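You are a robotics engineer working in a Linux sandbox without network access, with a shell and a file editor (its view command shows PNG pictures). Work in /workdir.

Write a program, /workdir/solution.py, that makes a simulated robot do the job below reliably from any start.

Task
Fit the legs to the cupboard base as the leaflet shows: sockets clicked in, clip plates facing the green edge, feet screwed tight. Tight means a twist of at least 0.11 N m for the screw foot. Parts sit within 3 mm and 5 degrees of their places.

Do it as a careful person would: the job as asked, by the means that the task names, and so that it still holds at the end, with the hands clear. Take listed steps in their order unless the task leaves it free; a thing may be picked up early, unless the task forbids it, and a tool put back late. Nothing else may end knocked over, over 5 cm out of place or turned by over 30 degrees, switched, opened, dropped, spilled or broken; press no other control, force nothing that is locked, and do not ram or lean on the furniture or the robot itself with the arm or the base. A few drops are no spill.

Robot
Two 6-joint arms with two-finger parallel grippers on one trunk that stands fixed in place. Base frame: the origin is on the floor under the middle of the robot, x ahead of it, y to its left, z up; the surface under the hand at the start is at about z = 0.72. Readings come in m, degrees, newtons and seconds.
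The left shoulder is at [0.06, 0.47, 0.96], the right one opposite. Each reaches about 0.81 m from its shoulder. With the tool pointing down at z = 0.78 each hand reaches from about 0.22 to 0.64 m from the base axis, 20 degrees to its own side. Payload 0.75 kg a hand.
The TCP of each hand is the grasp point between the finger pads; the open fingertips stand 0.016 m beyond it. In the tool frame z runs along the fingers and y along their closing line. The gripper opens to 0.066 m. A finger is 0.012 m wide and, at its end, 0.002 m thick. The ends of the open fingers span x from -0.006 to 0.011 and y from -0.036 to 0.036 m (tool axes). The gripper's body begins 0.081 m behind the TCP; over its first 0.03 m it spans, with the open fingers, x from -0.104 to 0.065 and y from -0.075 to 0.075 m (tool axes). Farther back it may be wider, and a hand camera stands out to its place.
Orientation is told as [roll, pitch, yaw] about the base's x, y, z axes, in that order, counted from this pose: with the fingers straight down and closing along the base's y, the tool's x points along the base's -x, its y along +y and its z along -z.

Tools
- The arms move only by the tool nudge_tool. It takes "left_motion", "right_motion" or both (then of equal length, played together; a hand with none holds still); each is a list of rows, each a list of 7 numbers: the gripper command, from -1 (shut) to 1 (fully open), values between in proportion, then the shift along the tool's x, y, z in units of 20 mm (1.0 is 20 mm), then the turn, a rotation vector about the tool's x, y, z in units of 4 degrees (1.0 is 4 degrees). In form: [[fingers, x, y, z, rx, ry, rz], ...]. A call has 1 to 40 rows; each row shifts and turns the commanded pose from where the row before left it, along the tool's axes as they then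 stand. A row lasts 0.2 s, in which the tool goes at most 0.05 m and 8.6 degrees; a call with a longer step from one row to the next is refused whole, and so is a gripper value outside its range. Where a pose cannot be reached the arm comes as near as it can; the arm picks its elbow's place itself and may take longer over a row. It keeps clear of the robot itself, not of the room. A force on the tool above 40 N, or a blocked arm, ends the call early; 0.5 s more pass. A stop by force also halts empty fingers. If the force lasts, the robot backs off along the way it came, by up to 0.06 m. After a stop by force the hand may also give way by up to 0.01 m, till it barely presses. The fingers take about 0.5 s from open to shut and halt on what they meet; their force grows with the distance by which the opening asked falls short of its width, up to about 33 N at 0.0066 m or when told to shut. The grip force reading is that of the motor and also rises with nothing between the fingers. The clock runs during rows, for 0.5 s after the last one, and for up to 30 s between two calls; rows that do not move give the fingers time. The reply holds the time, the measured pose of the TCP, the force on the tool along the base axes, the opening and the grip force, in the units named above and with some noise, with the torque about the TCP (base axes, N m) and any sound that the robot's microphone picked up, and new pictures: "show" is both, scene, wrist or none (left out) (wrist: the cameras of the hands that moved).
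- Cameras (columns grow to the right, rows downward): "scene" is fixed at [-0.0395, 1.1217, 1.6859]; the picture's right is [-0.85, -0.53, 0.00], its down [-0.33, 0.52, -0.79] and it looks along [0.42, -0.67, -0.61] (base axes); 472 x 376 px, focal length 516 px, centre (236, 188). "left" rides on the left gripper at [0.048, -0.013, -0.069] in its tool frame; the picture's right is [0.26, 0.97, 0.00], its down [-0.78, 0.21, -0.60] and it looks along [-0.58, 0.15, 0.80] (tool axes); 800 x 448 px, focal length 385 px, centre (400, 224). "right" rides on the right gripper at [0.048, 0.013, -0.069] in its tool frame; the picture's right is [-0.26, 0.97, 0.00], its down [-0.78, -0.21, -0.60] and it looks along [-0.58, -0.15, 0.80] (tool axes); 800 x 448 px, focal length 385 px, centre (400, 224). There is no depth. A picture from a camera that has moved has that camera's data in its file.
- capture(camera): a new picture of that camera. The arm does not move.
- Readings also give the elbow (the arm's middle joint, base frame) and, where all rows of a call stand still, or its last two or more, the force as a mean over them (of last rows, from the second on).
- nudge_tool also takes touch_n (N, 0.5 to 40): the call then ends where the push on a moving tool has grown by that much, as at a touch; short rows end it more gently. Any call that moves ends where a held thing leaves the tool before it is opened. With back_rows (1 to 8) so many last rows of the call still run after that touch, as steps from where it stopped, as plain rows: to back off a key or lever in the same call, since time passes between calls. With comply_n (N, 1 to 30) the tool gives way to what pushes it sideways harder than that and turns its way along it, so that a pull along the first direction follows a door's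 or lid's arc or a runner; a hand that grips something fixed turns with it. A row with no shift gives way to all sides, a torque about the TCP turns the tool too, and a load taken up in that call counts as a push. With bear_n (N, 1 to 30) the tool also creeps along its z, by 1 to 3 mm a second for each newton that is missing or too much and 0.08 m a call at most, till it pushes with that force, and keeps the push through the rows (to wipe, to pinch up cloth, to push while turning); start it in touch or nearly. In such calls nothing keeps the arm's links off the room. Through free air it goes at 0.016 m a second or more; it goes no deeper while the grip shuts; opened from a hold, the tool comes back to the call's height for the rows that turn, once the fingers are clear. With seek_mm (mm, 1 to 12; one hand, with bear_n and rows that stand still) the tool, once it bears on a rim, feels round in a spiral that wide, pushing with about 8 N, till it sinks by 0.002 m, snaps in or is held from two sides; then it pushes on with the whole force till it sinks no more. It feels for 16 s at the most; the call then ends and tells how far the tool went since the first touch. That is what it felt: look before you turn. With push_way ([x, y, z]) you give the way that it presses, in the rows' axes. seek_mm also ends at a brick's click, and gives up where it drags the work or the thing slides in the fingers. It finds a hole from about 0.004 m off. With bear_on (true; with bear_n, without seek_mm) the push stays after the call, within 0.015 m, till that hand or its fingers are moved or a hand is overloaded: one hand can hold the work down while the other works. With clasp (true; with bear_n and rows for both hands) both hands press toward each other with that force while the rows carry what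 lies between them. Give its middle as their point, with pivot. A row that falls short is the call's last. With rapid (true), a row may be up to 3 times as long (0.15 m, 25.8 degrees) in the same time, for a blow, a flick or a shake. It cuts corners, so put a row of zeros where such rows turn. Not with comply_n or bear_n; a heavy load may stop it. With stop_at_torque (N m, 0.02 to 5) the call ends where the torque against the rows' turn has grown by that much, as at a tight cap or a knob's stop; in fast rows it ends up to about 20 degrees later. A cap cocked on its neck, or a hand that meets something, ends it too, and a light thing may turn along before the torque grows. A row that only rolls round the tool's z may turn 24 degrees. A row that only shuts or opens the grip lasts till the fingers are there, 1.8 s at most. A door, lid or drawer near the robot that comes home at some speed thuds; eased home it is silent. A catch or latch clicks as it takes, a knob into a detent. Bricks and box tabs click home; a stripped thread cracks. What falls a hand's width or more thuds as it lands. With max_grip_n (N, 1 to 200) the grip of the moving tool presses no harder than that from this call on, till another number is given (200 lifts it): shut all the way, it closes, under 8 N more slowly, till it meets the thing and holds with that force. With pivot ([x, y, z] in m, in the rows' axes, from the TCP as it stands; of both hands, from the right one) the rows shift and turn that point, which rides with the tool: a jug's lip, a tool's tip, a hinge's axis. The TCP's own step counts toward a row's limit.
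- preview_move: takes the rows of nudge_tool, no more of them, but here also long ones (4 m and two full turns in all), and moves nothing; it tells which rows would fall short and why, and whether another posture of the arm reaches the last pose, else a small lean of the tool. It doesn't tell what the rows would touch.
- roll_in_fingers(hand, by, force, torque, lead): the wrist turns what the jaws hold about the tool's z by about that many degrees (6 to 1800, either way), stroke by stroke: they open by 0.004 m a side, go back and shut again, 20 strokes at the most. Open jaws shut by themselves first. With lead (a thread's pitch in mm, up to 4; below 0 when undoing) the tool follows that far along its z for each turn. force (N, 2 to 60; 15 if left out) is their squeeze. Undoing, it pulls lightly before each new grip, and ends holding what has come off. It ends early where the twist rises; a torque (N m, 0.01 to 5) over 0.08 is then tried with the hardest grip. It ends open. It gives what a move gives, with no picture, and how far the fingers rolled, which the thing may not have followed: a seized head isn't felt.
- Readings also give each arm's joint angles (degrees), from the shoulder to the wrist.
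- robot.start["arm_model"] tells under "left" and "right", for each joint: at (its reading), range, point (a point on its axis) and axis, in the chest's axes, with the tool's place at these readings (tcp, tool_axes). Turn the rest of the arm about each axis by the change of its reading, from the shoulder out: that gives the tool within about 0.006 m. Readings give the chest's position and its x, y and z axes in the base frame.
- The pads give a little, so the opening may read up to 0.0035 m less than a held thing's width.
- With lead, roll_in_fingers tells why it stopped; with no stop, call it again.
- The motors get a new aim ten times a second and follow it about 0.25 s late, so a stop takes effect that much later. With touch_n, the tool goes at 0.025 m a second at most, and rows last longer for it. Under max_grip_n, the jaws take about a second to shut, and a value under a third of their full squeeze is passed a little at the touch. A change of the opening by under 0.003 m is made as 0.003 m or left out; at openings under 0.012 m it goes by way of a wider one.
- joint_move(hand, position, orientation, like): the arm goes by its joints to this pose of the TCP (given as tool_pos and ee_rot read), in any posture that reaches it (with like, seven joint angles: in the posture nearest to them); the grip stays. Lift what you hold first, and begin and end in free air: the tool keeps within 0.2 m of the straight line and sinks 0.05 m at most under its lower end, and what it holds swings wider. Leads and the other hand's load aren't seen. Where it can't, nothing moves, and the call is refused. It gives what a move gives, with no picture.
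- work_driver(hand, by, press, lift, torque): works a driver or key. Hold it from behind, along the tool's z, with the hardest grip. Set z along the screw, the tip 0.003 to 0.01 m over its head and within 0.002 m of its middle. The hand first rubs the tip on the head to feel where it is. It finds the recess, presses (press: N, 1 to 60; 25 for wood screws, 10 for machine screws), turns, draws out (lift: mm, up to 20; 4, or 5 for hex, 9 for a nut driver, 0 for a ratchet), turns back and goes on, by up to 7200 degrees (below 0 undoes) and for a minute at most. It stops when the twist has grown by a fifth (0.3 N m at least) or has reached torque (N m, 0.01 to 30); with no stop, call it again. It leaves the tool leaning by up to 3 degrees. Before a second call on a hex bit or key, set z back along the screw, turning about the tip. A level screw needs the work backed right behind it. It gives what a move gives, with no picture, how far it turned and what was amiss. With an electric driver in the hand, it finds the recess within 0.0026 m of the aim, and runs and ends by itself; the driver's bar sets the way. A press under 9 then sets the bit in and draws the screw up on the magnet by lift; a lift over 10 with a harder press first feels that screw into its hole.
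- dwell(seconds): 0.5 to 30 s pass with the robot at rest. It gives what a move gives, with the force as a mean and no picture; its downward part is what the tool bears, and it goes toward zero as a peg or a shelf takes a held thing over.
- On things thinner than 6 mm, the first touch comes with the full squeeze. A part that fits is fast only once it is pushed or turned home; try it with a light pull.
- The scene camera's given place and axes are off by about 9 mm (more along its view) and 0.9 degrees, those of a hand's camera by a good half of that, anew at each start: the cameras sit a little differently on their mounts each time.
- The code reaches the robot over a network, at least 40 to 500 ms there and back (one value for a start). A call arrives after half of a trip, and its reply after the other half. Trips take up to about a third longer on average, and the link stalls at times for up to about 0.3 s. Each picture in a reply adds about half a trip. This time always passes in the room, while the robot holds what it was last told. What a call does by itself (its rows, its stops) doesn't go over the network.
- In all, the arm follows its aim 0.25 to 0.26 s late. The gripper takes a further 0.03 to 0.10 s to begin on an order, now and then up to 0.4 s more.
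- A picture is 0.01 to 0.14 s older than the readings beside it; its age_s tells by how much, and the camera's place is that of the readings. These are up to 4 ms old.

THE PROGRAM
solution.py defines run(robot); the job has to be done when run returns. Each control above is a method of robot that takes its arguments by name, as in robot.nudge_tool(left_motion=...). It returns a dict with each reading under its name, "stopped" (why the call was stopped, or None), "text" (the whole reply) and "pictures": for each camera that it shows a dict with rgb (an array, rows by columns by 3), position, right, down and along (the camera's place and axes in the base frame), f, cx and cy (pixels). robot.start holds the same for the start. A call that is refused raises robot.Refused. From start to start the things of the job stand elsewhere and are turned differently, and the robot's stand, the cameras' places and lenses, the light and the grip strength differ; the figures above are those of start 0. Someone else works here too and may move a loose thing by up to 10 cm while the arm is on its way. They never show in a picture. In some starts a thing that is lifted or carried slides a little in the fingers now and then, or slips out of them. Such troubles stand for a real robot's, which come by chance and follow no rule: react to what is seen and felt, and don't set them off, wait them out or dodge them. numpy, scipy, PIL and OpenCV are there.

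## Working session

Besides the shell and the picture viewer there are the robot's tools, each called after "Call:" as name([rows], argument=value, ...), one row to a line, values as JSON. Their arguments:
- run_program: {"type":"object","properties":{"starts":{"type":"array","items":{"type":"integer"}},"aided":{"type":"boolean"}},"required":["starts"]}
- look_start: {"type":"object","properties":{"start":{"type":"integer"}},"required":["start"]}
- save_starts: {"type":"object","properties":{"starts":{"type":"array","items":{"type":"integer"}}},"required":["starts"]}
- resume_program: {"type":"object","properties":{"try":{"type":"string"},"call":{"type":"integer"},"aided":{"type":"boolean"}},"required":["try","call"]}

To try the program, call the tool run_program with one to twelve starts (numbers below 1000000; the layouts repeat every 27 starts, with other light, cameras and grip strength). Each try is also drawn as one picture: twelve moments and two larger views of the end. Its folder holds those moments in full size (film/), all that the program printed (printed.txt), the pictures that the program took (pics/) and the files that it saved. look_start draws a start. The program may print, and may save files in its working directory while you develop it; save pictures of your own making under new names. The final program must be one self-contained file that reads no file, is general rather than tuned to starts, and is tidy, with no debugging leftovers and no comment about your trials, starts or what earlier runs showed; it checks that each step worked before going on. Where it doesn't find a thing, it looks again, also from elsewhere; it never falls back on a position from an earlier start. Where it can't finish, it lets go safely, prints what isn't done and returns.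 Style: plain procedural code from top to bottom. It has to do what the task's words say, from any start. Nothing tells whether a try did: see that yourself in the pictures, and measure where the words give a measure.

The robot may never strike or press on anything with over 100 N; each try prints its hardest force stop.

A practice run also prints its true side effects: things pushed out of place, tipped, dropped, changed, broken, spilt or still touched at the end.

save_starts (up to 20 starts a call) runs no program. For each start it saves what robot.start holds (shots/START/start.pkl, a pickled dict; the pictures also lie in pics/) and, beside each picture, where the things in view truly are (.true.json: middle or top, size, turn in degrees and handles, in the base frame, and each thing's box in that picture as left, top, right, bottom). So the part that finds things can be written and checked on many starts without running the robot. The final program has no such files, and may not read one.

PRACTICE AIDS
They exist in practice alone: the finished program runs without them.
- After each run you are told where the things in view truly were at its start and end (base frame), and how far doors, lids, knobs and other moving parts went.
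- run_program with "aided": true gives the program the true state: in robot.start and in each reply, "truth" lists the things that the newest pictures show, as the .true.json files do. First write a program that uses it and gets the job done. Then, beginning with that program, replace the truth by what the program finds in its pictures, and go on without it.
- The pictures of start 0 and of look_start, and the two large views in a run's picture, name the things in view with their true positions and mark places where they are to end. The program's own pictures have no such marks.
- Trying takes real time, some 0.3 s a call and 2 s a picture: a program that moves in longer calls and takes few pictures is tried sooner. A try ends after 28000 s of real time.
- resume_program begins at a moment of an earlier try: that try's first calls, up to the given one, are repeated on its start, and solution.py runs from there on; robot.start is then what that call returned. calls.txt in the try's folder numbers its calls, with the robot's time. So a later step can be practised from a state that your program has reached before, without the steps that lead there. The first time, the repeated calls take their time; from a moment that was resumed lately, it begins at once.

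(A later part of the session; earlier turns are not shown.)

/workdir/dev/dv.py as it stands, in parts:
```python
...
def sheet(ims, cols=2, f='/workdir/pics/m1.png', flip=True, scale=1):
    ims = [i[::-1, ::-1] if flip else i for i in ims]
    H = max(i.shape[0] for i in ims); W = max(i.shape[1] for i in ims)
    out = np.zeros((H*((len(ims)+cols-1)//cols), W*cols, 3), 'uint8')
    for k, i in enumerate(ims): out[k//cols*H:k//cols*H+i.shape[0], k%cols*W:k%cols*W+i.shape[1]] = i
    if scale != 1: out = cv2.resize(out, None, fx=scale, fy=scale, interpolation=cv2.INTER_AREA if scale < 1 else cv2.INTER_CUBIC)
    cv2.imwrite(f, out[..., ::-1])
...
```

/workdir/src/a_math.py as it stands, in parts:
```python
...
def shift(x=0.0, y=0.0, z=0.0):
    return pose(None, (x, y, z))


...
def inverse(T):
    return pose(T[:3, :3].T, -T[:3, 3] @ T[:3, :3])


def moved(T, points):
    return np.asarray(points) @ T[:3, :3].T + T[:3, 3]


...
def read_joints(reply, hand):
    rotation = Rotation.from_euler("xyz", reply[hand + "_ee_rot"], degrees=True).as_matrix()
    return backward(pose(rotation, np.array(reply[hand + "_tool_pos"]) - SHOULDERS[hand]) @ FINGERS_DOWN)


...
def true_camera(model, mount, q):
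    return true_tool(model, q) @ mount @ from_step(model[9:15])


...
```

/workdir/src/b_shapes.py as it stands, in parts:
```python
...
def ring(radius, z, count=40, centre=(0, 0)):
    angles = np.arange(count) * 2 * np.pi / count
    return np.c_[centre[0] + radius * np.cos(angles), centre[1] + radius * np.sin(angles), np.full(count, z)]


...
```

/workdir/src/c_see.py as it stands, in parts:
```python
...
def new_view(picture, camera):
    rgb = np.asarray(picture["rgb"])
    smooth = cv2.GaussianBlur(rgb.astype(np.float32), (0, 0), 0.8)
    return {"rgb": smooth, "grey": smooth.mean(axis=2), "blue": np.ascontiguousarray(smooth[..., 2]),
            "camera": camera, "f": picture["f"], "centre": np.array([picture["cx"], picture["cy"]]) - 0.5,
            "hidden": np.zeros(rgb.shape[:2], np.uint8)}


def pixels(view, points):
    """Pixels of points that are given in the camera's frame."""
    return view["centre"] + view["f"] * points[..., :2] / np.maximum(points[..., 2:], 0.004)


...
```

```bash
cd /workdir; cat dev/dv.py dev/t6.py dev/lib1.py dev/mont.py
```

```text
import sys, glob, pickle, json, time
_src = ''.join(open(f).read() for f in sorted(glob.glob('/workdir/src/[a-w]_*.py')))
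exec(compile(_src, 'src', 'exec'))
from scipy.optimize import least_squares
np.set_printoptions(suppress=True, linewidth=220, precision=3)
def read_tool(l, h): return shift(*SHOULDERS[h]) @ forward(read_joints(l, h))
def draw(view, at, col, im=None):
    im = np.clip(view['rgb'],0,255).astype('uint8').copy() if im is None else im
    for u in at:
        if abs(u).max() < 3000: cv2.circle(im, tuple(np.round(u*8).astype(int)), 5, col, -1, cv2.LINE_AA, 3)
    return im
def sheet(ims, cols=2, f='/workdir/pics/m1.png', flip=True, scale=1):
    ims = [i[::-1, ::-1] if flip else i for i in ims]
    H = max(i.shape[0] for i in ims); W = max(i.shape[1] for i in ims)
    out = np.zeros((H*((len(ims)+cols-1)//cols), W*cols, 3), 'uint8')
    for k, i in enumerate(ims): out[k//cols*H:k//cols*H+i.shape[0], k%cols*W:k%cols*W+i.shape[1]] = i
    if scale != 1: out = cv2.resize(out, None, fx=scale, fy=scale, interpolation=cv2.INTER_AREA if scale < 1 else cv2.INTER_CUBIC)
    cv2.imwrite(f, out[..., ::-1])
def offline_cal(L, h, yb, tags=('panel',)):
    """calibrate one arm from logged pictures, the panel's place being known"""
    mount = np.mean([to_step(inverse(read_tool(l, h)) @ picture_pose(l['pictures'][h])) for l in L if h in l['pictures']], axis=0); mount = from_step(mount)
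    m0 = np.zeros(18); m0[6:9] = SHOULDERS[h] - [0.54, yb, 0]
    sig = np.r_[np.full(6, .06), .003, .003, .002, np.full(3, .005), np.full(3, .01), np.full(3, .001)]
    m = m0.copy(); obs = []
    for rep in range(2):
      obs = []
      for l in L:
        if l.get('tag') not in tags or h not in l['pictures']: continue
        q = read_joints(l, h); best = None
        for a, b in ([(0, 0)] if (obs or rep) else [(a, b) for a in (-4, 0, 4) for b in (-4, 0, 4)]):
            C = true_camera(m, mount, q) @ from_step([0, 0, 0, a*DEG, b*DEG, 0]); v = new_view(l['pictures'][h], C)
            v['hidden'] = cv2.dilate((v['rgb'].max(2) < 0).astype('uint8'), np.ones((5, 5)))
            f = fit([v], C, inverse(C), panel_outline, spread_of(.01, .05), (24, 16, 10, 6, 3, 2, 2) if not rep else (6, 3, 2, 2))
            if best is None or f['on_edge'] > best['on_edge']: best = f; best['C'] = inverse(f['pose']) @ C
        if best['on_edge'] < 120: continue
        W = np.linalg.cholesky(np.linalg.inv(np.linalg.inv(best['known']+np.eye(6)) + spread_of(.0003, .0007))).T
        obs.append((q, best['C'], W))
        def res(x): return np.concatenate([W @ to_step(inverse(C) @ true_camera(x, mount, q)) for q, C, W in obs] + [(x-m0)/sig])
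        if not rep: m = least_squares(res, m, x_scale=sig).x
      s = least_squares(res, m, x_scale=sig, loss='soft_l1'); m = s.x
    print(h, len(obs), 'chi', np.sqrt(np.mean(s.fun[:-18]**2)).round(2), np.degrees(m[:6]).round(1), ((m[6:12]-m0[6:12])*1e3).round(1), np.degrees(m[12:]).round(2))
    return m, mount
from dv import *
out={}
for name,yb in (('007_start3',-0.04),('006_start7',0.01),('005_start1',0.01),('006_start0',0.11),('006_start5',-0.09)):
    L=pickle.load(open(f'/workdir/runs/{name}/log.pkl','rb'))
    for h in HANDS:
        out[name,h]=offline_cal(L,h,yb,('panel','g') if name=='007_start3' else ('panel',)); print(to_step(out[name,h][1])*[1e3,1e3,1e3,57.296,57.296,57.296])
pickle.dump(out,open('cal.pkl','wb'))
import numpy as np, pickle, time
from scipy.spatial.transform import Rotation as Rot
R0 = np.diag([-1.0, 1.0, -1.0])
SH = {'left': np.array([0.06, 0.47, 0.96]), 'right': np.array([0.06, -0.47, 0.96])}
def rot_of(rpy):
    return Rot.from_euler('xyz', rpy, degrees=True).as_matrix() @ R0
def rpy_of(R):
    return Rot.from_matrix(R @ R0).as_euler('xyz', degrees=True)
def pose(r, h):
    return np.array(r[h+'_tool_pos']), rot_of(r[h+'_ee_rot'])
def Rz(a):
    c, s = np.cos(a), np.sin(a); return np.array([[c,-s,0],[s,c,0],[0,0,1.]])
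def Ry(a):
    c, s = np.cos(a), np.sin(a); return np.array([[c,0,s],[0,1.,0],[-s,0,c]])
UP = np.array([0.05955, 0, 0.3]); L1 = np.linalg.norm(UP); A1 = np.arctan2(UP[0], UP[2]); L2 = 0.3; L3 = 0.1997
def fk(h, q):
    Ra = Rz(q[0]) @ Ry(q[1]); Rb = Ra @ Ry(q[2]); R = Rb @ Rz(q[3]) @ Ry(q[4]) @ Rz(q[5])
    return SH[h] + Ra @ UP + Rb[:, 2]*L2 + R[:, 2]*L3, R
def ik(h, p, R):
    w = p - R[:, 2]*L3 - SH[h]; d = np.linalg.norm(w)
    c = (d*d - L1*L1 - L2*L2)/(2*L1*L2)
    if abs(c) > 1: return None
    e = np.arccos(c)
    q1 = np.arctan2(w[1], w[0]); q2 = np.arctan2(np.hypot(w[0], w[1]), w[2]) - np.arctan2(L2*np.sin(e), L1+L2*np.cos(e)) - A1; q3 = e + A1
    M = (Rz(q1) @ Ry(q2+q3)).T @ R
    return np.array([q1, q2, q3, np.arctan2(M[1,2], M[0,2]), np.arccos(np.clip(M[2,2],-1,1)), np.arctan2(M[2,1], -M[2,0])])
def qread(r, h):
    q = np.radians(np.array(r[h+'_joint angles'])[[0,1,3,4,5,6]])
    return q*np.array([-1,1,1,-1,1,-1]) if h == 'left' else q
def okq(q):
    if q is None: return False
    d = np.degrees(q)
    return d[2] > 20 and -90 < d[1] < 68 and 8 < d[4] < 120 and abs(d[3]) < 170 and abs(d[5]) < 170
def aim(az, tilt, roll=0):
    return Rz(np.radians(az)) @ Ry(np.radians(-tilt)) @ R0 @ Rz(np.radians(roll))
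def az_to(h, p):
    return np.degrees(np.arctan2(p[1]-SH[h][1], p[0]-SH[h][0]))
def rows_of(poses, grip):
    rows = []
    for (p0, Ra), (p1, Rb) in zip(poses, poses[1:]):
        rows.append([float(grip), *(Ra.T @ (p1-p0)/0.02).tolist(), *(Rot.from_matrix(Ra.T @ Rb).as_rotvec(degrees=True)/4).tolist()])
    return rows
def line(a, b, step=0.03, ang=7.0):
    rv = Rot.from_matrix(a[1].T @ b[1]).as_rotvec()
    n = int(max(1, np.ceil(np.linalg.norm(b[0]-a[0])/step), np.ceil(np.degrees(np.linalg.norm(rv))/ang)))
    return [(a[0]+(b[0]-a[0])*i/n, a[1] @ Rot.from_rotvec(rv*i/n).as_matrix()) for i in range(n+1)]
def jline(h, a, b, step=0.035, ang=7.0):
    qa, qb = ik(h, *a), ik(h, *b)
    for n in range(1, 200):
        ps = [a] + [fk(h, qa+(qb-qa)*i/n) for i in range(1, n)] + [b]
        if all(np.linalg.norm(x[0]-y[0]) <= step and np.trace(x[1].T @ y[1]) >= 1+2*np.cos(np.radians(ang)) for x, y in zip(ps, ps[1:])): return ps
class Arm:
    def __init__(s, robot):
        s.robot = robot; s.r = robot.start; s.log = []
        s.cmd = {h: pose(s.r, h) for h in SH}; s.g = {h: 1.0 for h in SH}
    def keep(s, tag=None):
        d = dict(s.r); d['cmd'] = {h: (s.cmd[h][0].copy(), s.cmd[h][1].copy()) for h in SH}; d['tag'] = tag
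        s.log.append(d)
    def save(s):
        pickle.dump(s.log, open('log.pkl', 'wb'))
    def extra(s):
        return [l for l in s.r['text'].split('\n') if not l.startswith(('t:', 'left_', 'right_', 'chest', 'left joints', 'right joints'))]
    def cap(s, cam, tag=None):
        r = s.robot.capture(camera=cam)
        s.r = r; s.keep(tag)
    def go(s, h, p, R, g=None, show='wrist', still=2, tag=None, step=0.035, joint=True, **kw):
        if g is not None: s.g[h] = g
        p = np.array(p, float)
        if not okq(ik(h, p, R)):
            say('skip', tag, p, None if ik(h,p,R) is None else np.degrees(ik(h, p, R)).round()); return
        rows = rows_of(jline(h, s.cmd[h], (p, R), step) if joint else line(s.cmd[h], (p, R), step), s.g[h]) + [[s.g[h],0,0,0,0,0,0]]*still
        t0 = time.time()
        while len(rows) > 40:
            s.robot.nudge_tool(**{h+'_motion': rows[:30]}); rows = rows[30:]
        s.r = s.robot.nudge_tool(**{h+'_motion': rows}, show=show, **kw)
        s.cmd[h] = (p, R)
        pm, Rm = pose(s.r, h)
        say(len(s.log), tag, h, p.round(3), 'e', ((pm-p)*1000).round(1), 'dq', np.degrees(ik(h, pm, Rm)-ik(h, p, R)).round(2), s.r['stopped'] or '', 'F', s.r[h+'_wrist_force'], 'w', s.r[h+'_grip_width'], 't', s.r['t'], 'real %.1f' % (time.time()-t0), s.extra())
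        if s.r['stopped'] or 'out of reach' in s.r['text']: s.cmd[h] = (pm, Rm)
        s.keep(tag)
        return s.r
np.set_printoptions(suppress=True, linewidth=250)
def say(*a):
    with open('say.txt', 'a') as f: print(*a, file=f)
import pickle,sys,numpy as np
from PIL import Image, ImageDraw
L=pickle.load(open(sys.argv[1],'rb'))
idx=[int(i) for i in sys.argv[2:]]
ims=[]
for i in idx:
    for c,p in L[i]['pictures'].items():
        im=Image.fromarray(np.asarray(p['rgb']).astype('uint8'))
        if c!='scene': im=im.rotate(180)
        ImageDraw.Draw(im).text((5,5),f"{i} {c} {L[i].get('tag')}",fill=(255,0,255))
        ims.append(im)
W=Image.new('RGB',(1600,448*((len(ims)+1)//2)))
for i,im in enumerate(ims): W.paste(im,((i%2)*800,(i//2)*448))
W.save('/workdir/pics/m1.png')
```

```bash
cd /workdir/dev; sed -i "s/for l in L if h in l\['pictures'\]\], axis=0)/for l in L if h in l['pictures'] and h+'_ee_rot' in l], axis=0)/; s/if l.get('tag') not in tags or h not in l\['pictures'\]: continue/if l.get('tag') not in tags or h not in l['pictures'] or h+'_ee_rot' not in l: continue/" dv.py; time python t6.py; cat /workdir/solution.py | tail -40
```

```text
left 9 chi 1.0 [-0.4 -0.2  0.2  1.  -2.2 -1.4] [-7.2 -0.5  1.2 -1.9 -0.7 -7.8] [ 0.2   0.09  0.05 -0.    0.01 -0.01]
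[ 47.096 -12.356 -69.393 -31.181 -24.028  72.43 ]
right 10 chi 0.61 [ 0.2  0.6 -0.3 -1.5  2.1  1.6] [ 2.7  1.5  0.5  2.1 -3.8 -8.8] [ 0.1   0.04  0.05 -0.05 -0.   -0.  ]
[ 47.33   11.722 -69.244 -25.625 -33.366 100.796]
left 14 chi 0.46 [-0.5 -0.   0.3  1.8 -0.4 -1.2] [-1.2 -2.1  0.7 -2.7  6.7  0.2] [-0.68  0.61  0.36 -0.   -0.   -0.  ]
[ 49.066 -12.3   -68.698 -31.124 -24.039  72.386]
right 14 chi 0.4 [ 1.3  0.2 -0.1 -3.8 -0.8 -4.4] [-2.4  1.6 -0.4  1.8 -0.5  6.9] [-0.08  0.11 -0.03  0.    0.   -0.  ]
[ 47.006  13.152 -69.018 -25.612 -33.344 100.761]
left 6 chi 1.36 [ 0.4  0.7 -0.5 -1.1  1.6  1.3] [ 1.7  3.6  0.4  0.1 -0.6  1.8] [-0.57 -0.38 -0.2  -0.01 -0.05 -0.01]
[ 48.327 -12.597 -69.571 -31.076 -23.975  72.504]
right 6 chi 0.3 [-0.3 -0.2  0.2  1.  -0.5 -0.6] [-0.8 -0.7 -0.4 -3.4 -2.1  9.9] [ 0.01  0.52  0.35  0.01  0.   -0.  ]
[ 47.953  13.559 -69.283 -25.641 -33.343 100.902]
left 14 chi 0.37 [ 0.5 -0.2  0.2 -1.5 -0.2 -2.4] [ 0.1  0.9  0.2 -4.3  3.5 -1.7] [ 0.52 -0.4  -0.3   0.    0.   -0.01]
[ 48.024 -13.08  -69.52  -31.205 -24.017  72.459]
right 14 chi 0.51 [-0.6  0.   0.2  1.9 -0.8 -1.5] [-2.  -0.7  1.7 -2.9 -3.   5.4] [ 0.64 -0.1  -0.09 -0.    0.   -0.01]
[ 48.276  13.081 -69.517 -25.693 -33.441 100.784]
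left 14 chi 1.72 [ 1.7 -0.6  0.4 -5.5 -0.6 -1.4] [-1.4  3.4  0.   4.4  3.6  4.9] [ 0.44 -0.14 -0.21  0.01  0.02 -0.  ]
[ 47.244 -12.668 -69.302 -31.164 -23.91   72.362]
right 14 chi 0.57 [ 0.9  0.3 -0.2 -3.3  0.8 -0.7] [ 0.7  3.5 -0.6 -0.3 -0.5  4.9] [-0.26 -0.18 -0.15 -0.01 -0.01 -0.  ]
[ 47.92   11.764 -69.338 -25.714 -33.282 100.738]
        if s.r['stopped'] or 'out of reach' in s.r['text']: s.cmd[h] = (pm, Rm)
        s.keep(tag)
        return s.r
np.set_printoptions(suppress=True, linewidth=250)
def say(*a):
    with open('say.txt', 'a') as f: print(*a, file=f)
def run(robot):
    a = Arm(robot); a.keep()
    yb = [t for t in robot.start['truth'] if 'panel' in t['name']][0]['centre'][1]
    h = 'left'
    a.go('right', [0.25,-0.45,1.0], aim(0,0), show='none')
    if yb == 0.01:
        for tgt, tilt in (([0.444,0.1,0.87],0),([0.636,0.098,0.85],38),([0.636,0.0,0.85],52)):
            R = aim(az_to(h, tgt), tilt); p = np.array(tgt)
            a.go(h, p+[0,0,0.04], R, show='none'); a.go(h, p, R, show='none', tag='arr')
            for i in range(4): a.go(h, p, R, show='none', tag='arr', still=1)
            u = np.r_[np.cos(np.radians(az_to(h,tgt))), np.sin(np.radians(az_to(h,tgt))), 0]; v = np.cross([0,0,1], u)
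            for d, k, st in ((u,'rad',1),(v,'tan',1),(np.array([0,0,1]),'z',3)):
                for sg, n in ((-1,5),(1,10),(-1,5)):
                    for i in range(n):
                        p = p + d*sg*st/1000
                        a.go(h, p, R, show='none', tag=k, still=0, joint=False)
            for i in range(10):
                p = p - [0,0,0.004]
                a.go(h, p, R, show='none', tag='down', still=0, joint=False)
            a.go(h, p+[0,0,0.06], R, show='none')
    else:
        for hh in ('left','right'):
            sg = 1 if hh == 'left' else -1
            if hh == 'right': a.go('left', [0.25,0.45,1.0], aim(0,0), show='none', g=1)
            for az, tilt, z in ((0,0,0.95),(35,20,0.93),(-30,10,0.95),(10,35,0.9)):
                R = aim(az_to(hh,[0.54,yb])+az, tilt); a.go(hh, np.array([0.54,yb,0.756]) - R @ np.array([-0.4,0,0.92])*0.2, R, tag='panel')
            R = aim(az_to(hh,[0.5,yb]), 5); p = [0.47,yb+sg*0.06,0.83]
            a.go(hh, np.array(p)+[0,0,0.08], R, show='none')
            for g in (1,0.7,0.35,0,-0.4,-1): a.go(hh, p, R, g=g, still=3, tag='g')
            a.go(hh, np.array(p)+[0,0,0.1], R, show='none', g=1)
        a.go('right', [0.36,-0.14,1.0], aim(65,45), show='none')
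        for az in (-170,-125,-80,-35,10,55):
            a.go('left', [0.42,0.17,0.90], aim(az,0), show='none'); a.cap('right', 'grip')
    a.save()
real	0m16.462s
user	0m16.321s
sys	0m0.332s
```

View /workdir/start0/pics/000_scene.png

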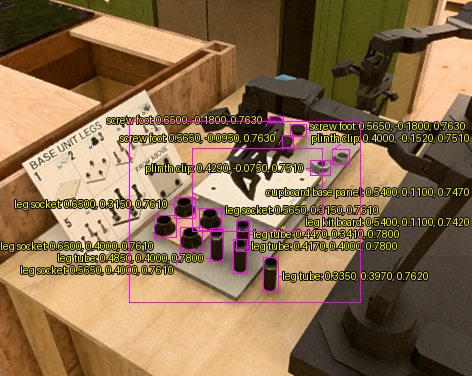

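```bash
cd /workdir; python dev/mont.py runs/005_start1/log.pkl 8 9 10 21 22 23
```

```text
(no output)
```

View /workdir/pics/m1.png

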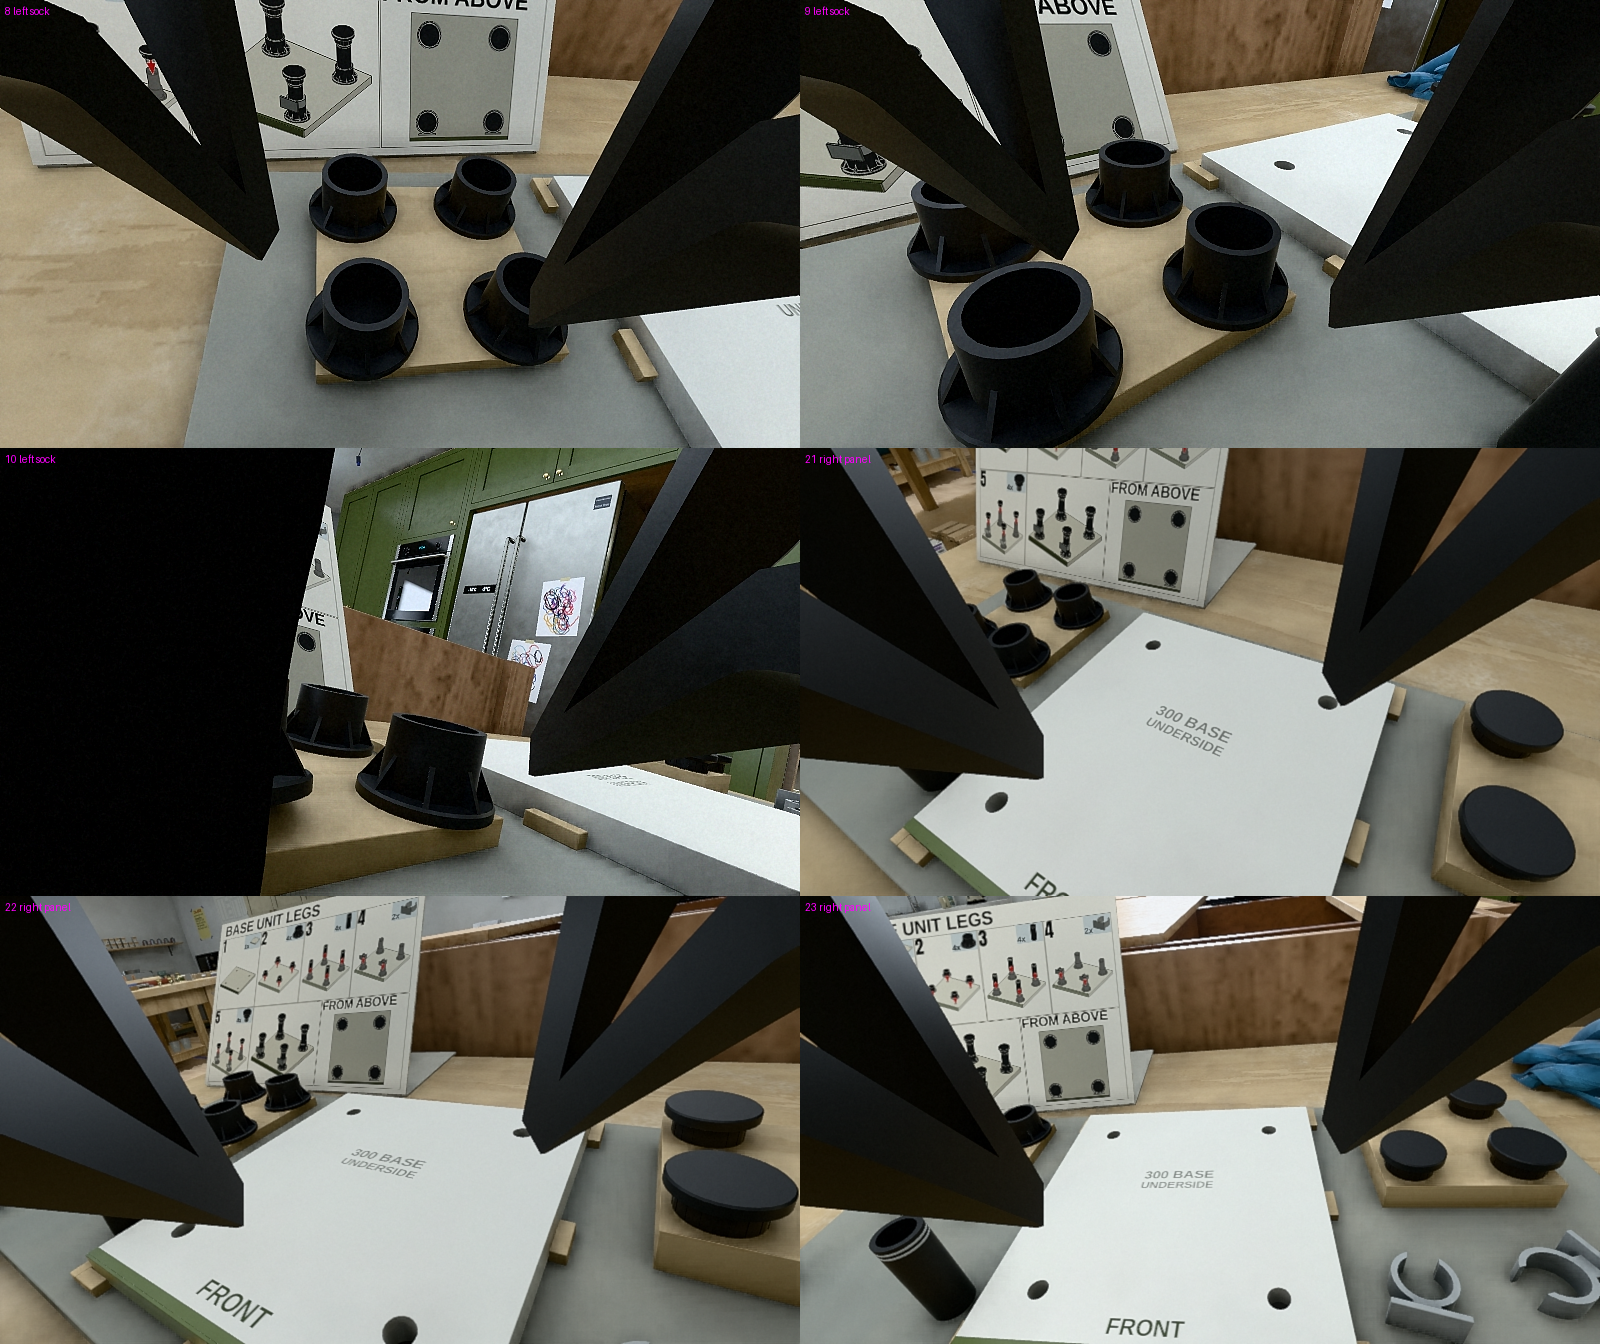

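```bash
cd /workdir; python dev/mont.py runs/005_start1/log.pkl 24 25 26 27 28 29; cp pics/m1.png pics/m2.png;  python dev/mont.py runs/005_start1/log.pkl 11 12 13 14 15 16; cat shots/1/pics/*right.true.json | head -c 3000; python - <<'E'
import pickle
L=pickle.load(open('/workdir/runs/005_start1/log.pkl','rb'))
for i,l in enumerate(L): print(i,l['tag'],list(l['pictures']),end='; ')
for t in L[0]['truth']: print(t)
E
```

```text
{"time_s": 0.0, "things": [{"name": "leg tube", "centre": [0.441, 0.174, 0.78], "size": [0.032, 0.032, 0.085], "yaw": 88.0, "tilt": 0, "foot_top_z": [0.738, 0.823], "box": [656, 53, 789, 134]}, {"name": "leg tube", "centre": [0.472, 0.342, 0.78], "size": [0.032, 0.032, 0.085], "yaw": -153.0, "tilt": 0, "foot_top_z": [0.738, 0.823]}, {"name": "leg tube", "centre": [0.291, 0.158, 0.736], "size": [0.032, 0.032, 0.085], "yaw": -92.0, "tilt": 90, "foot_top_z": [0.716, 0.756]}, {"name": "leg tube", "centre": [0.417, 0.3, 0.78], "size": [0.032, 0.032, 0.085], "yaw": -90.0, "tilt": 0, "foot_top_z": [0.738, 0.823]}, {"name": "plinth clip", "centre": [0.457, -0.174, 0.751], "size": [0.044, 0.048, 0.026], "yaw": -105.0, "tilt": 0, "foot_top_z": [0.738, 0.764], "box": [240, 166, 301, 220]}, {"name": "plinth clip", "centre": [0.47, -0.263, 0.751], "size": [0.044, 0.048, 0.026], "yaw": 17.0, "tilt": 0, "foot_top_z": [0.738, 0.764], "box": [152, 199, 209, 241]}, {"name": "leg socket", "centre": [0.65, 0.215, 0.761], "size": [0.058, 0.058, 0.042], "yaw": -90.0, "tilt": 0, "foot_top_z": [0.74, 0.782]}, {"name": "leg socket", "centre": [0.65, 0.3, 0.761], "size": [0.058, 0.058, 0.042], "yaw": -90.0, "tilt": 0, "foot_top_z": [0.74, 0.782]}, {"name": "leg socket", "centre": [0.565, 0.215, 0.761], "size": [0.058, 0.058, 0.042], "yaw": -90.0, "tilt": 0, "foot_top_z":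 [0.74, 0.782]}, {"name": "leg socket", "centre": [0.565, 0.3, 0.761], "size": [0.058, 0.058, 0.042], "yaw": -90.0, "tilt": 0, "foot_top_z": [0.74, 0.782]}, {"name": "screw foot", "centre": [0.65, -0.195, 0.763], "size": [0.05, 0.05, 0.046], "yaw": -90.0, "tilt": 0, "foot_top_z": [0.74, 0.786], "box": [301, 331, 346, 370]}, {"name": "screw foot", "centre": [0.65, -0.28, 0.763], "size": [0.05, 0.05, 0.046], "yaw": -90.0, "tilt": 0, "foot_top_z": [0.74, 0.786], "box": [247, 343, 278, 381]}, {"name": "screw foot", "centre": [0.565, -0.195, 0.763], "size": [0.05, 0.05, 0.046], "yaw": -90.0, "tilt": 0, "foot_top_z": [0.74, 0.786], "box": [267, 279, 319, 324]}, {"name": "cupboard base panel", "centre": [0.54, 0.01, 0.747], "size": [0.264, 0.28, 0.018], "yaw": -90.0, "tilt": 0, "foot_top_z": [0.738, 0.756], "box": [302, 31, 652, 341]}, {"name": "leg kit board", "centre": [0.54, 0.01, 0.742], "size": [0.74, 0.33, 0.044], "yaw": -90.0, "tilt": 0, "foot_top_z": [0.72, 0.764], "box": [45, 0, 800, 363]}]}0 None ['scene', 'right', 'left']; 1 None []; 2 panel ['left']; 3 panel ['left']; 4 panel ['left']; 5 panel ['left']; 6 panel ['left']; 7 panel ['left']; 8 sock ['left']; 9 sock ['left']; 10 sock ['left']; 11 tube ['left']; 12 tube ['left']; 13 g1 ['left']; 14 g ['left']; 15 g ['left']; 16 g ['left']; 17 g ['left']; 18 g ['left']; 19 lying ['left']; 20 None []; 21 panel ['right']; 22 panel ['right']; 23 panel ['right']; 24 panel ['right']; 25 panel ['right']; 26 panel ['right']; 27 feet ['right']; 28 feet ['right']; 29 clip ['right']; 30 clip ['right']; 31 clip ['right']; 32 clip ['right']; {'name': 'leg tube', 'centre': [0.441, 0.174, 0.78], 'size': [0.032, 0.032, 0.085], 'yaw': 88.0, 'tilt': 0, 'foot_top_z': [0.738, 0.823]}
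{'name': 'leg tube', 'centre': [0.472, 0.342, 0.78], 'size': [0.032, 0.032, 0.085], 'yaw': -153.0, 'tilt': 0, 'foot_top_z': [0.738, 0.823]}
{'name': 'leg tube', 'centre': [0.291, 0.158, 0.736], 'size': [0.032, 0.032, 0.085], 'yaw': -92.0, 'tilt': 90, 'foot_top_z': [0.716, 0.756]}
{'name': 'leg tube', 'centre': [0.417, 0.3, 0.78], 'size': [0.032, 0.032, 0.085], 'yaw': -90.0, 'tilt': 0, 'foot_top_z': [0.738, 0.823]}
{'name': 'plinth clip', 'centre': [0.457, -0.174, 0.751], 'size': [0.044, 0.048, 0.026], 'yaw': -105.0, 'tilt': 0, 'foot_top_z': [0.738, 0.764]}
{'name': 'plinth clip', 'centre': [0.47, -0.263, 0.751], 'size': [0.044, 0.048, 0.026], 'yaw': 17.0, 'tilt': 0, 'foot_top_z': [0.738, 0.764]}
{'name': 'leg socket', 'centre': [0.65, 0.215, 0.761], 'size': [0.058, 0.058, 0.042], 'yaw': -90.0, 'tilt': 0, 'foot_top_z': [0.74, 0.782]}
{'name': 'leg socket', 'centre': [0.65, 0.3, 0.761], 'size': [0.058, 0.058, 0.042], 'yaw': -90.0, 'tilt': 0, 'foot_top_z': [0.74, 0.782]}
{'name': 'leg socket', 'centre': [0.565, 0.215, 0.761], 'size': [0.058, 0.058, 0.042], 'yaw': -90.0, 'tilt': 0, 'foot_top_z': [0.74, 0.782]}
{'name': 'leg socket', 'centre': [0.565, 0.3, 0.761], 'size': [0.058, 0.058, 0.042], 'yaw': -90.0, 'tilt': 0, 'foot_top_z': [0.74, 0.782]}
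{'name': 'screw foot', 'centre': [0.65, -0.195, 0.763], 'size': [0.05, 0.05, 0.046], 'yaw': -90.0, 'tilt': 0, 'foot_top_z': [0.74, 0.786]}
{'name': 'screw foot', 'centre': [0.65, -0.28, 0.763], 'size': [0.05, 0.05, 0.046], 'yaw': -90.0, 'tilt': 0, 'foot_top_z': [0.74, 0.786]}
{'name': 'screw foot', 'centre': [0.565, -0.195, 0.763], 'size': [0.05, 0.05, 0.046], 'yaw': -90.0, 'tilt': 0, 'foot_top_z': [0.74, 0.786]}
{'name': 'cupboard base panel', 'centre': [0.54, 0.01, 0.747], 'size': [0.264, 0.28, 0.018], 'yaw': -90.0, 'tilt': 0, 'foot_top_z': [0.738, 0.756]}
{'name': 'leg kit board', 'centre': [0.54, 0.01, 0.742], 'size': [0.74, 0.33, 0.044], 'yaw': -90.0, 'tilt': 0, 'foot_top_z': [0.72, 0.764]}
```

View /workdir/pics/m2.png

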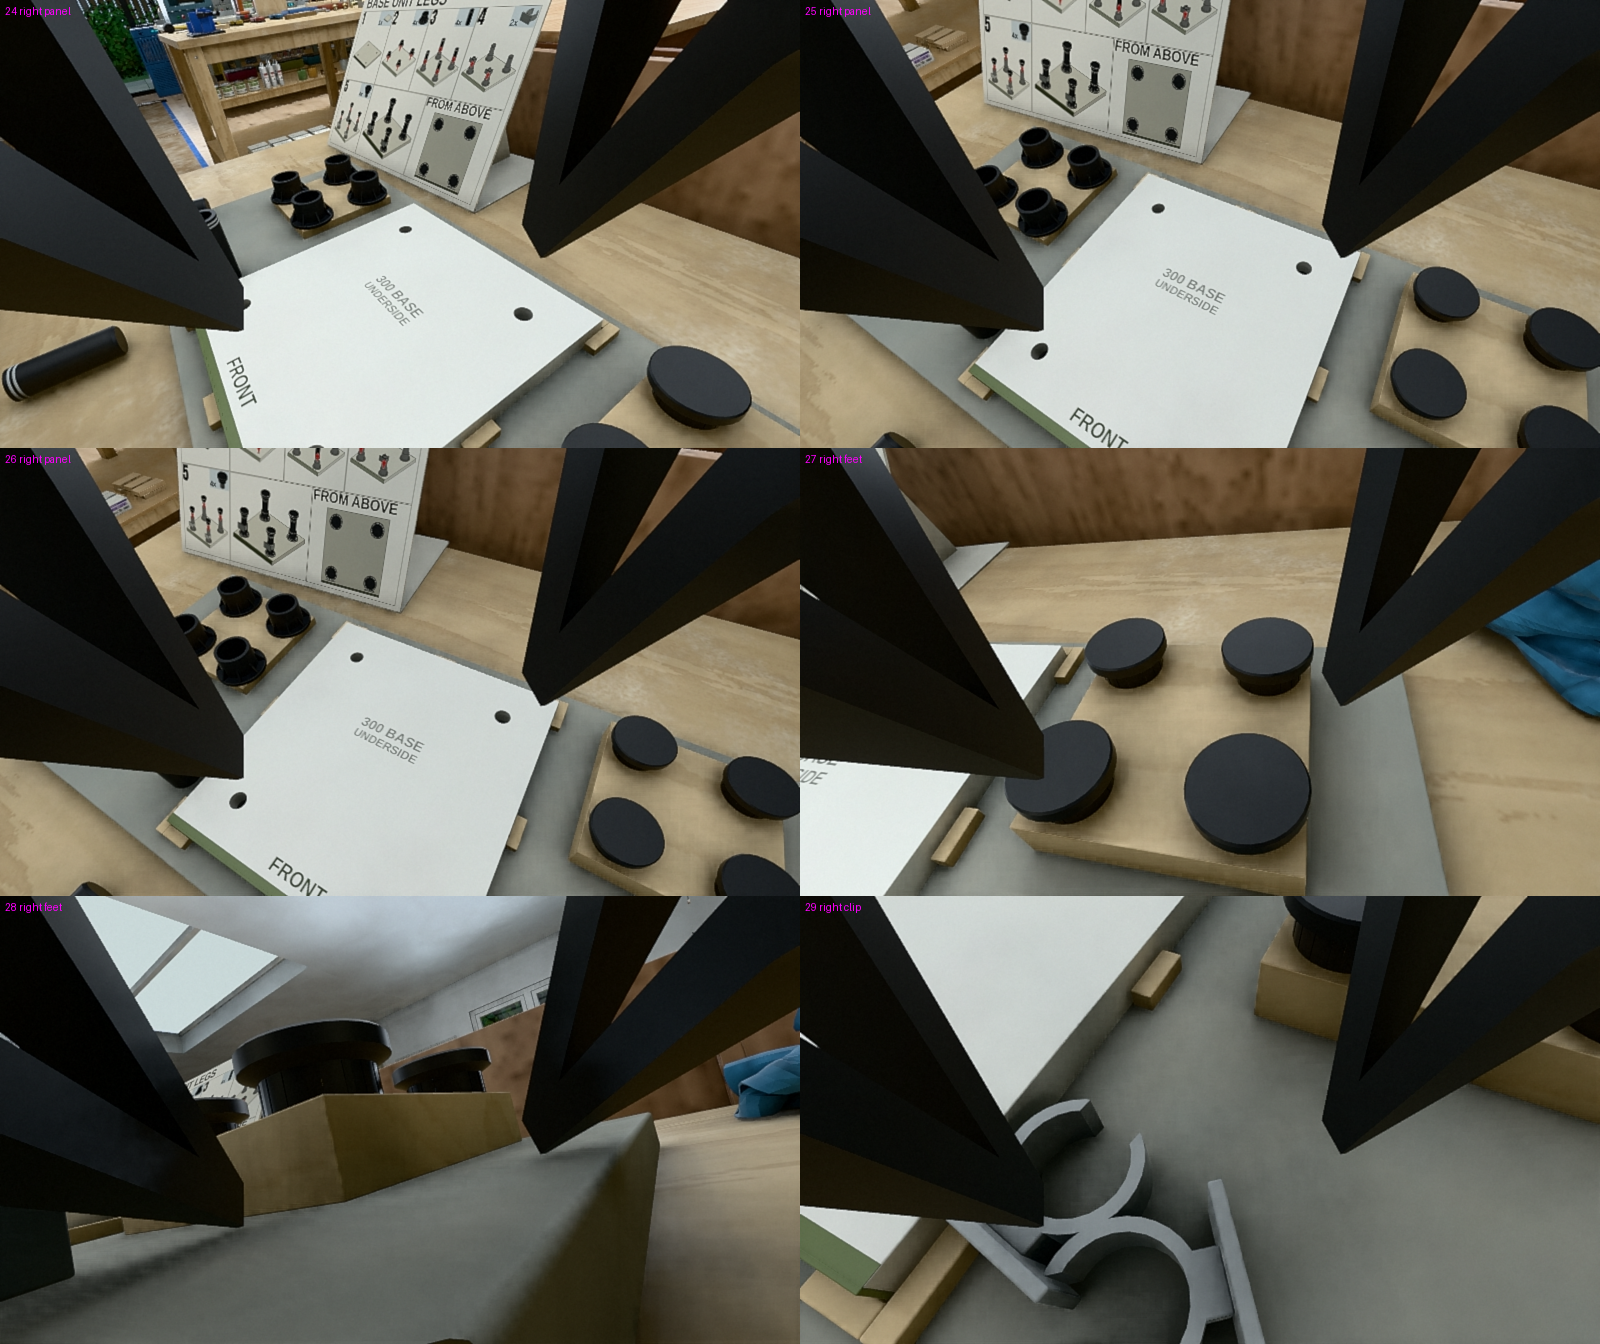

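```bash
cd /workdir/dev; cat > t7.py <<'E'
from dv import *
cal=pickle.load(open('cal.pkl','rb'))
name='005_start1'; yb=0.01
L=pickle.load(open(f'/workdir/runs/{name}/log.pkl','rb'))
def V(i,h):
    m,mount=cal[name,h]; return new_view(L[i]['pictures'][h], true_camera(m,mount,read_joints(L[i],h)))
def rings(v,T,rs,im,s,off):
    for (r,z,col) in rs:
        at=pixels(v,moved(inverse(v['camera'])@T,ring(r,z,60)))
        for u in at: cv2.circle(im,tuple(np.round(((u+.5-off)*s-.5)*8).astype(int)),6,col,-1,cv2.LINE_AA,3)
def crop(i,h,T,rs,half=110,s=3.6,g=0.45,zc=0.77):
    v=V(i,h); c=pixels(v,moved(inverse(v['camera'])@T,[[0,0,zc]]))[0]; off=np.round(c-half)
    M=np.array([[s,0,(-off[0]+.5)*s-.5],[0,s,(-off[1]+.5)*s-.5]])
    im=cv2.warpAffine((255*(np.asarray(L[i]['pictures'][h]['rgb'])/255.)**g).astype('uint8'),M,(int(2*half*s),int(2*half*s)),flags=cv2.INTER_CUBIC)
    rings(v,T,rs,im,s,off); return im
R,G,B=(255,0,0),(0,255,0),(0,160,255)
if __name__=='__main__':
    sock=[(.029,.754,R),(.029,.758,G),(.020,.782,R),(.0165,.782,G),(.020,.758,B)]
    foot=[(.025,.786,R),(.025,.780,G),(.018,.764,B),(.018,.780,B)]
    sheet([crop(10,'left',shift(.025,.205),sock),crop(9,'left',shift(.025,.29),sock),crop(22,'right',shift(.025,-.205),foot),crop(28,'right',shift(.025,-.29),foot)])
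E
python t7.py
```

```text
(no output)
```

View /workdir/pics/m1.png

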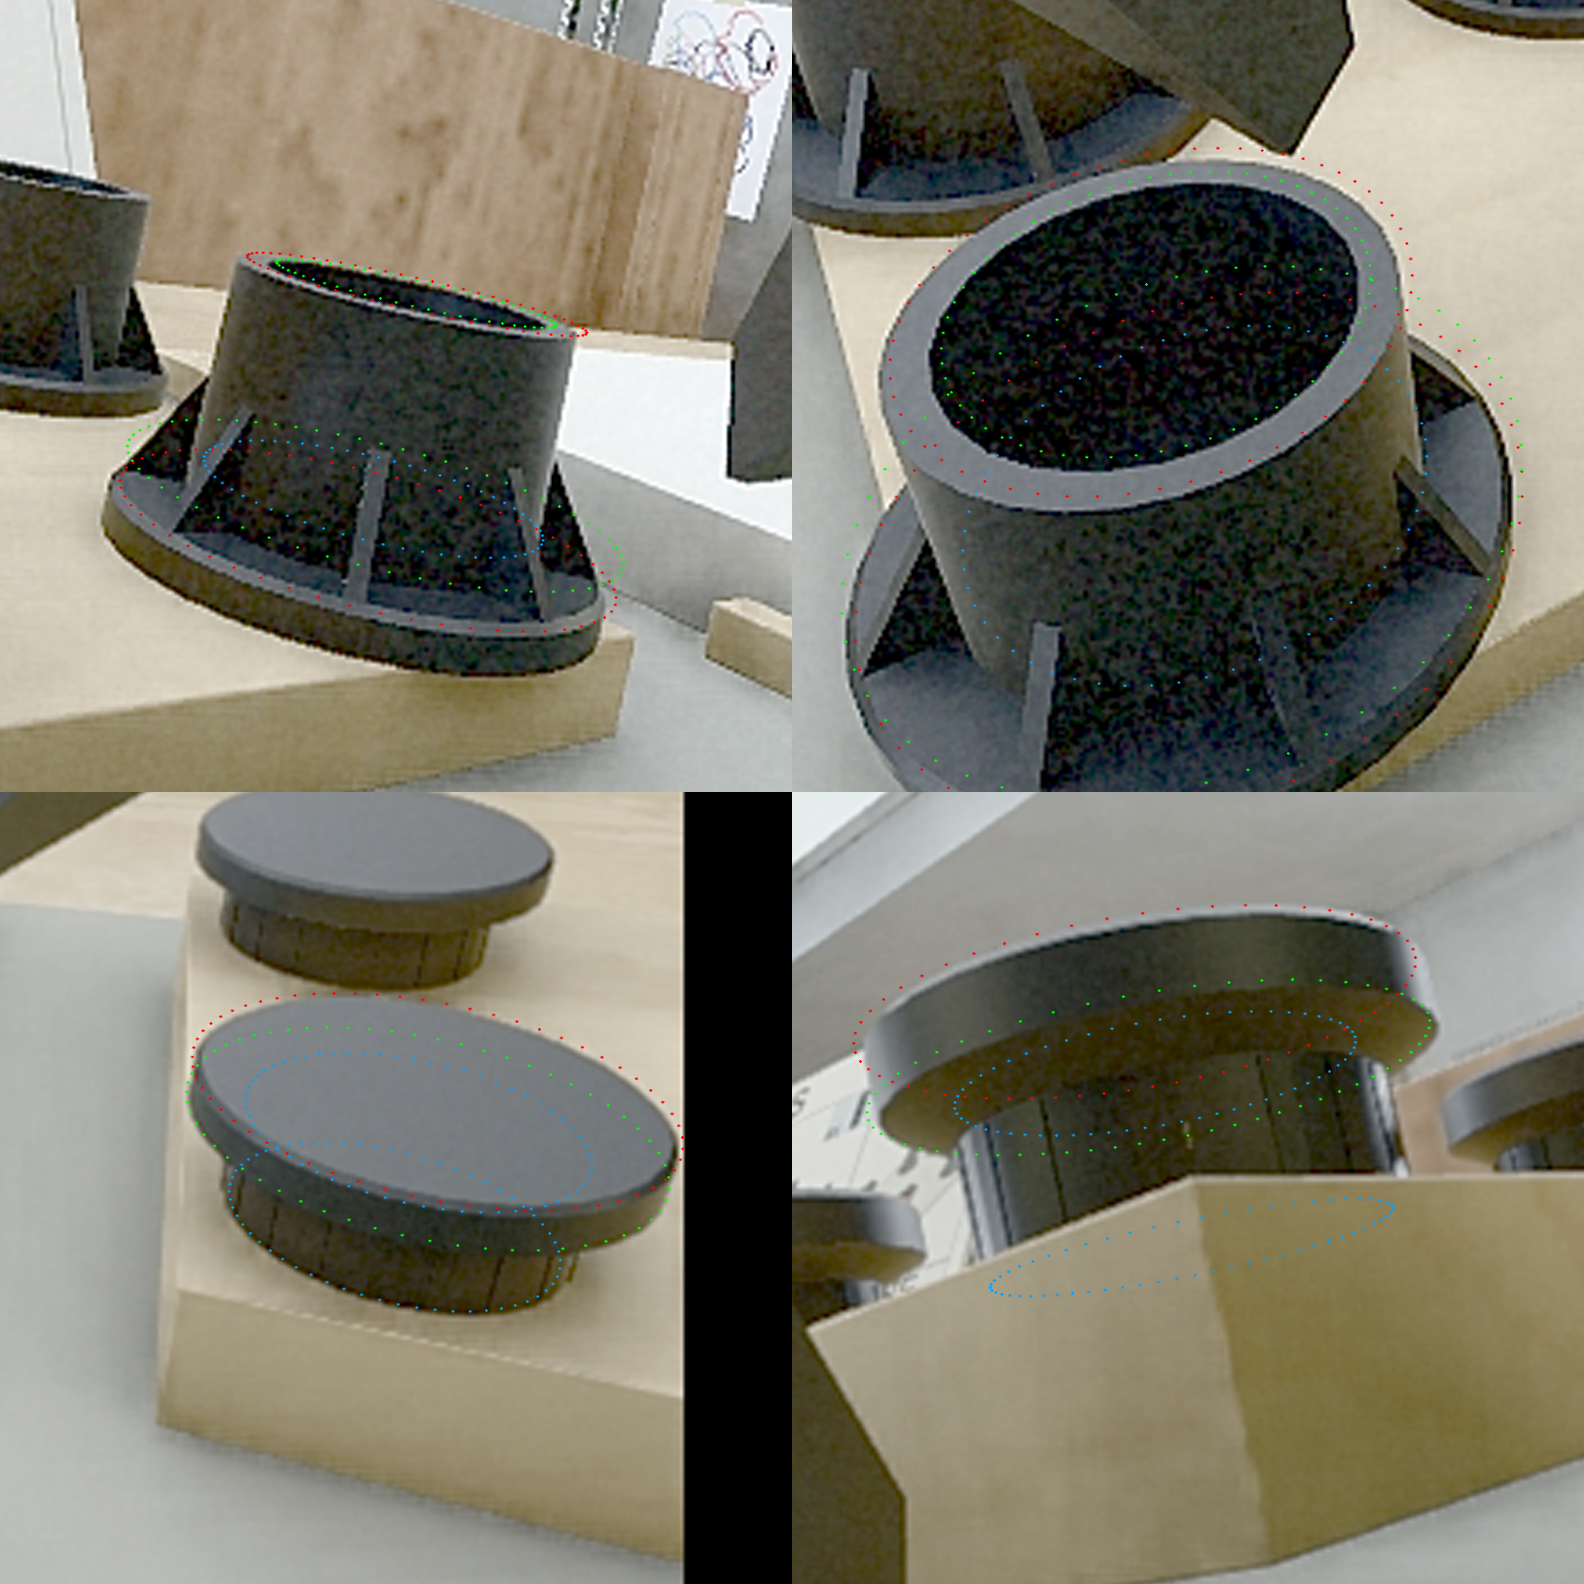

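```bash
cd /workdir/dev; cat > t8.py <<'E'
from t7 import *
for i in (23,29,30,31,32): print(i,[ (t['centre'],t['yaw'],t['tilt']) for t in L[i]['truth'] if 'clip' in t['name']])
ims=[]
for i in (29,30,31,32): ims.append((255*(np.asarray(L[i]['pictures']['right']['rgb'])/255.)**0.7).astype('uint8'))
sheet(ims)
E
python t8.py
```

```text
23 [([0.457, -0.174, 0.751], -105.0, 0), ([0.47, -0.263, 0.751], 17.0, 0)]
29 [([0.446, -0.149, 0.751], -100.0, 0), ([0.43, -0.186, 0.751], 38.0, 0)]
30 [([0.446, -0.149, 0.751], -100.0, 0), ([0.452, -0.216, 0.762], 36.0, 90)]
31 [([0.446, -0.149, 0.751], -100.0, 0), ([0.452, -0.216, 0.762], 36.0, 90)]
32 [([0.446, -0.149, 0.751], -100.0, 0), ([0.452, -0.216, 0.762], 36.0, 90)]
```

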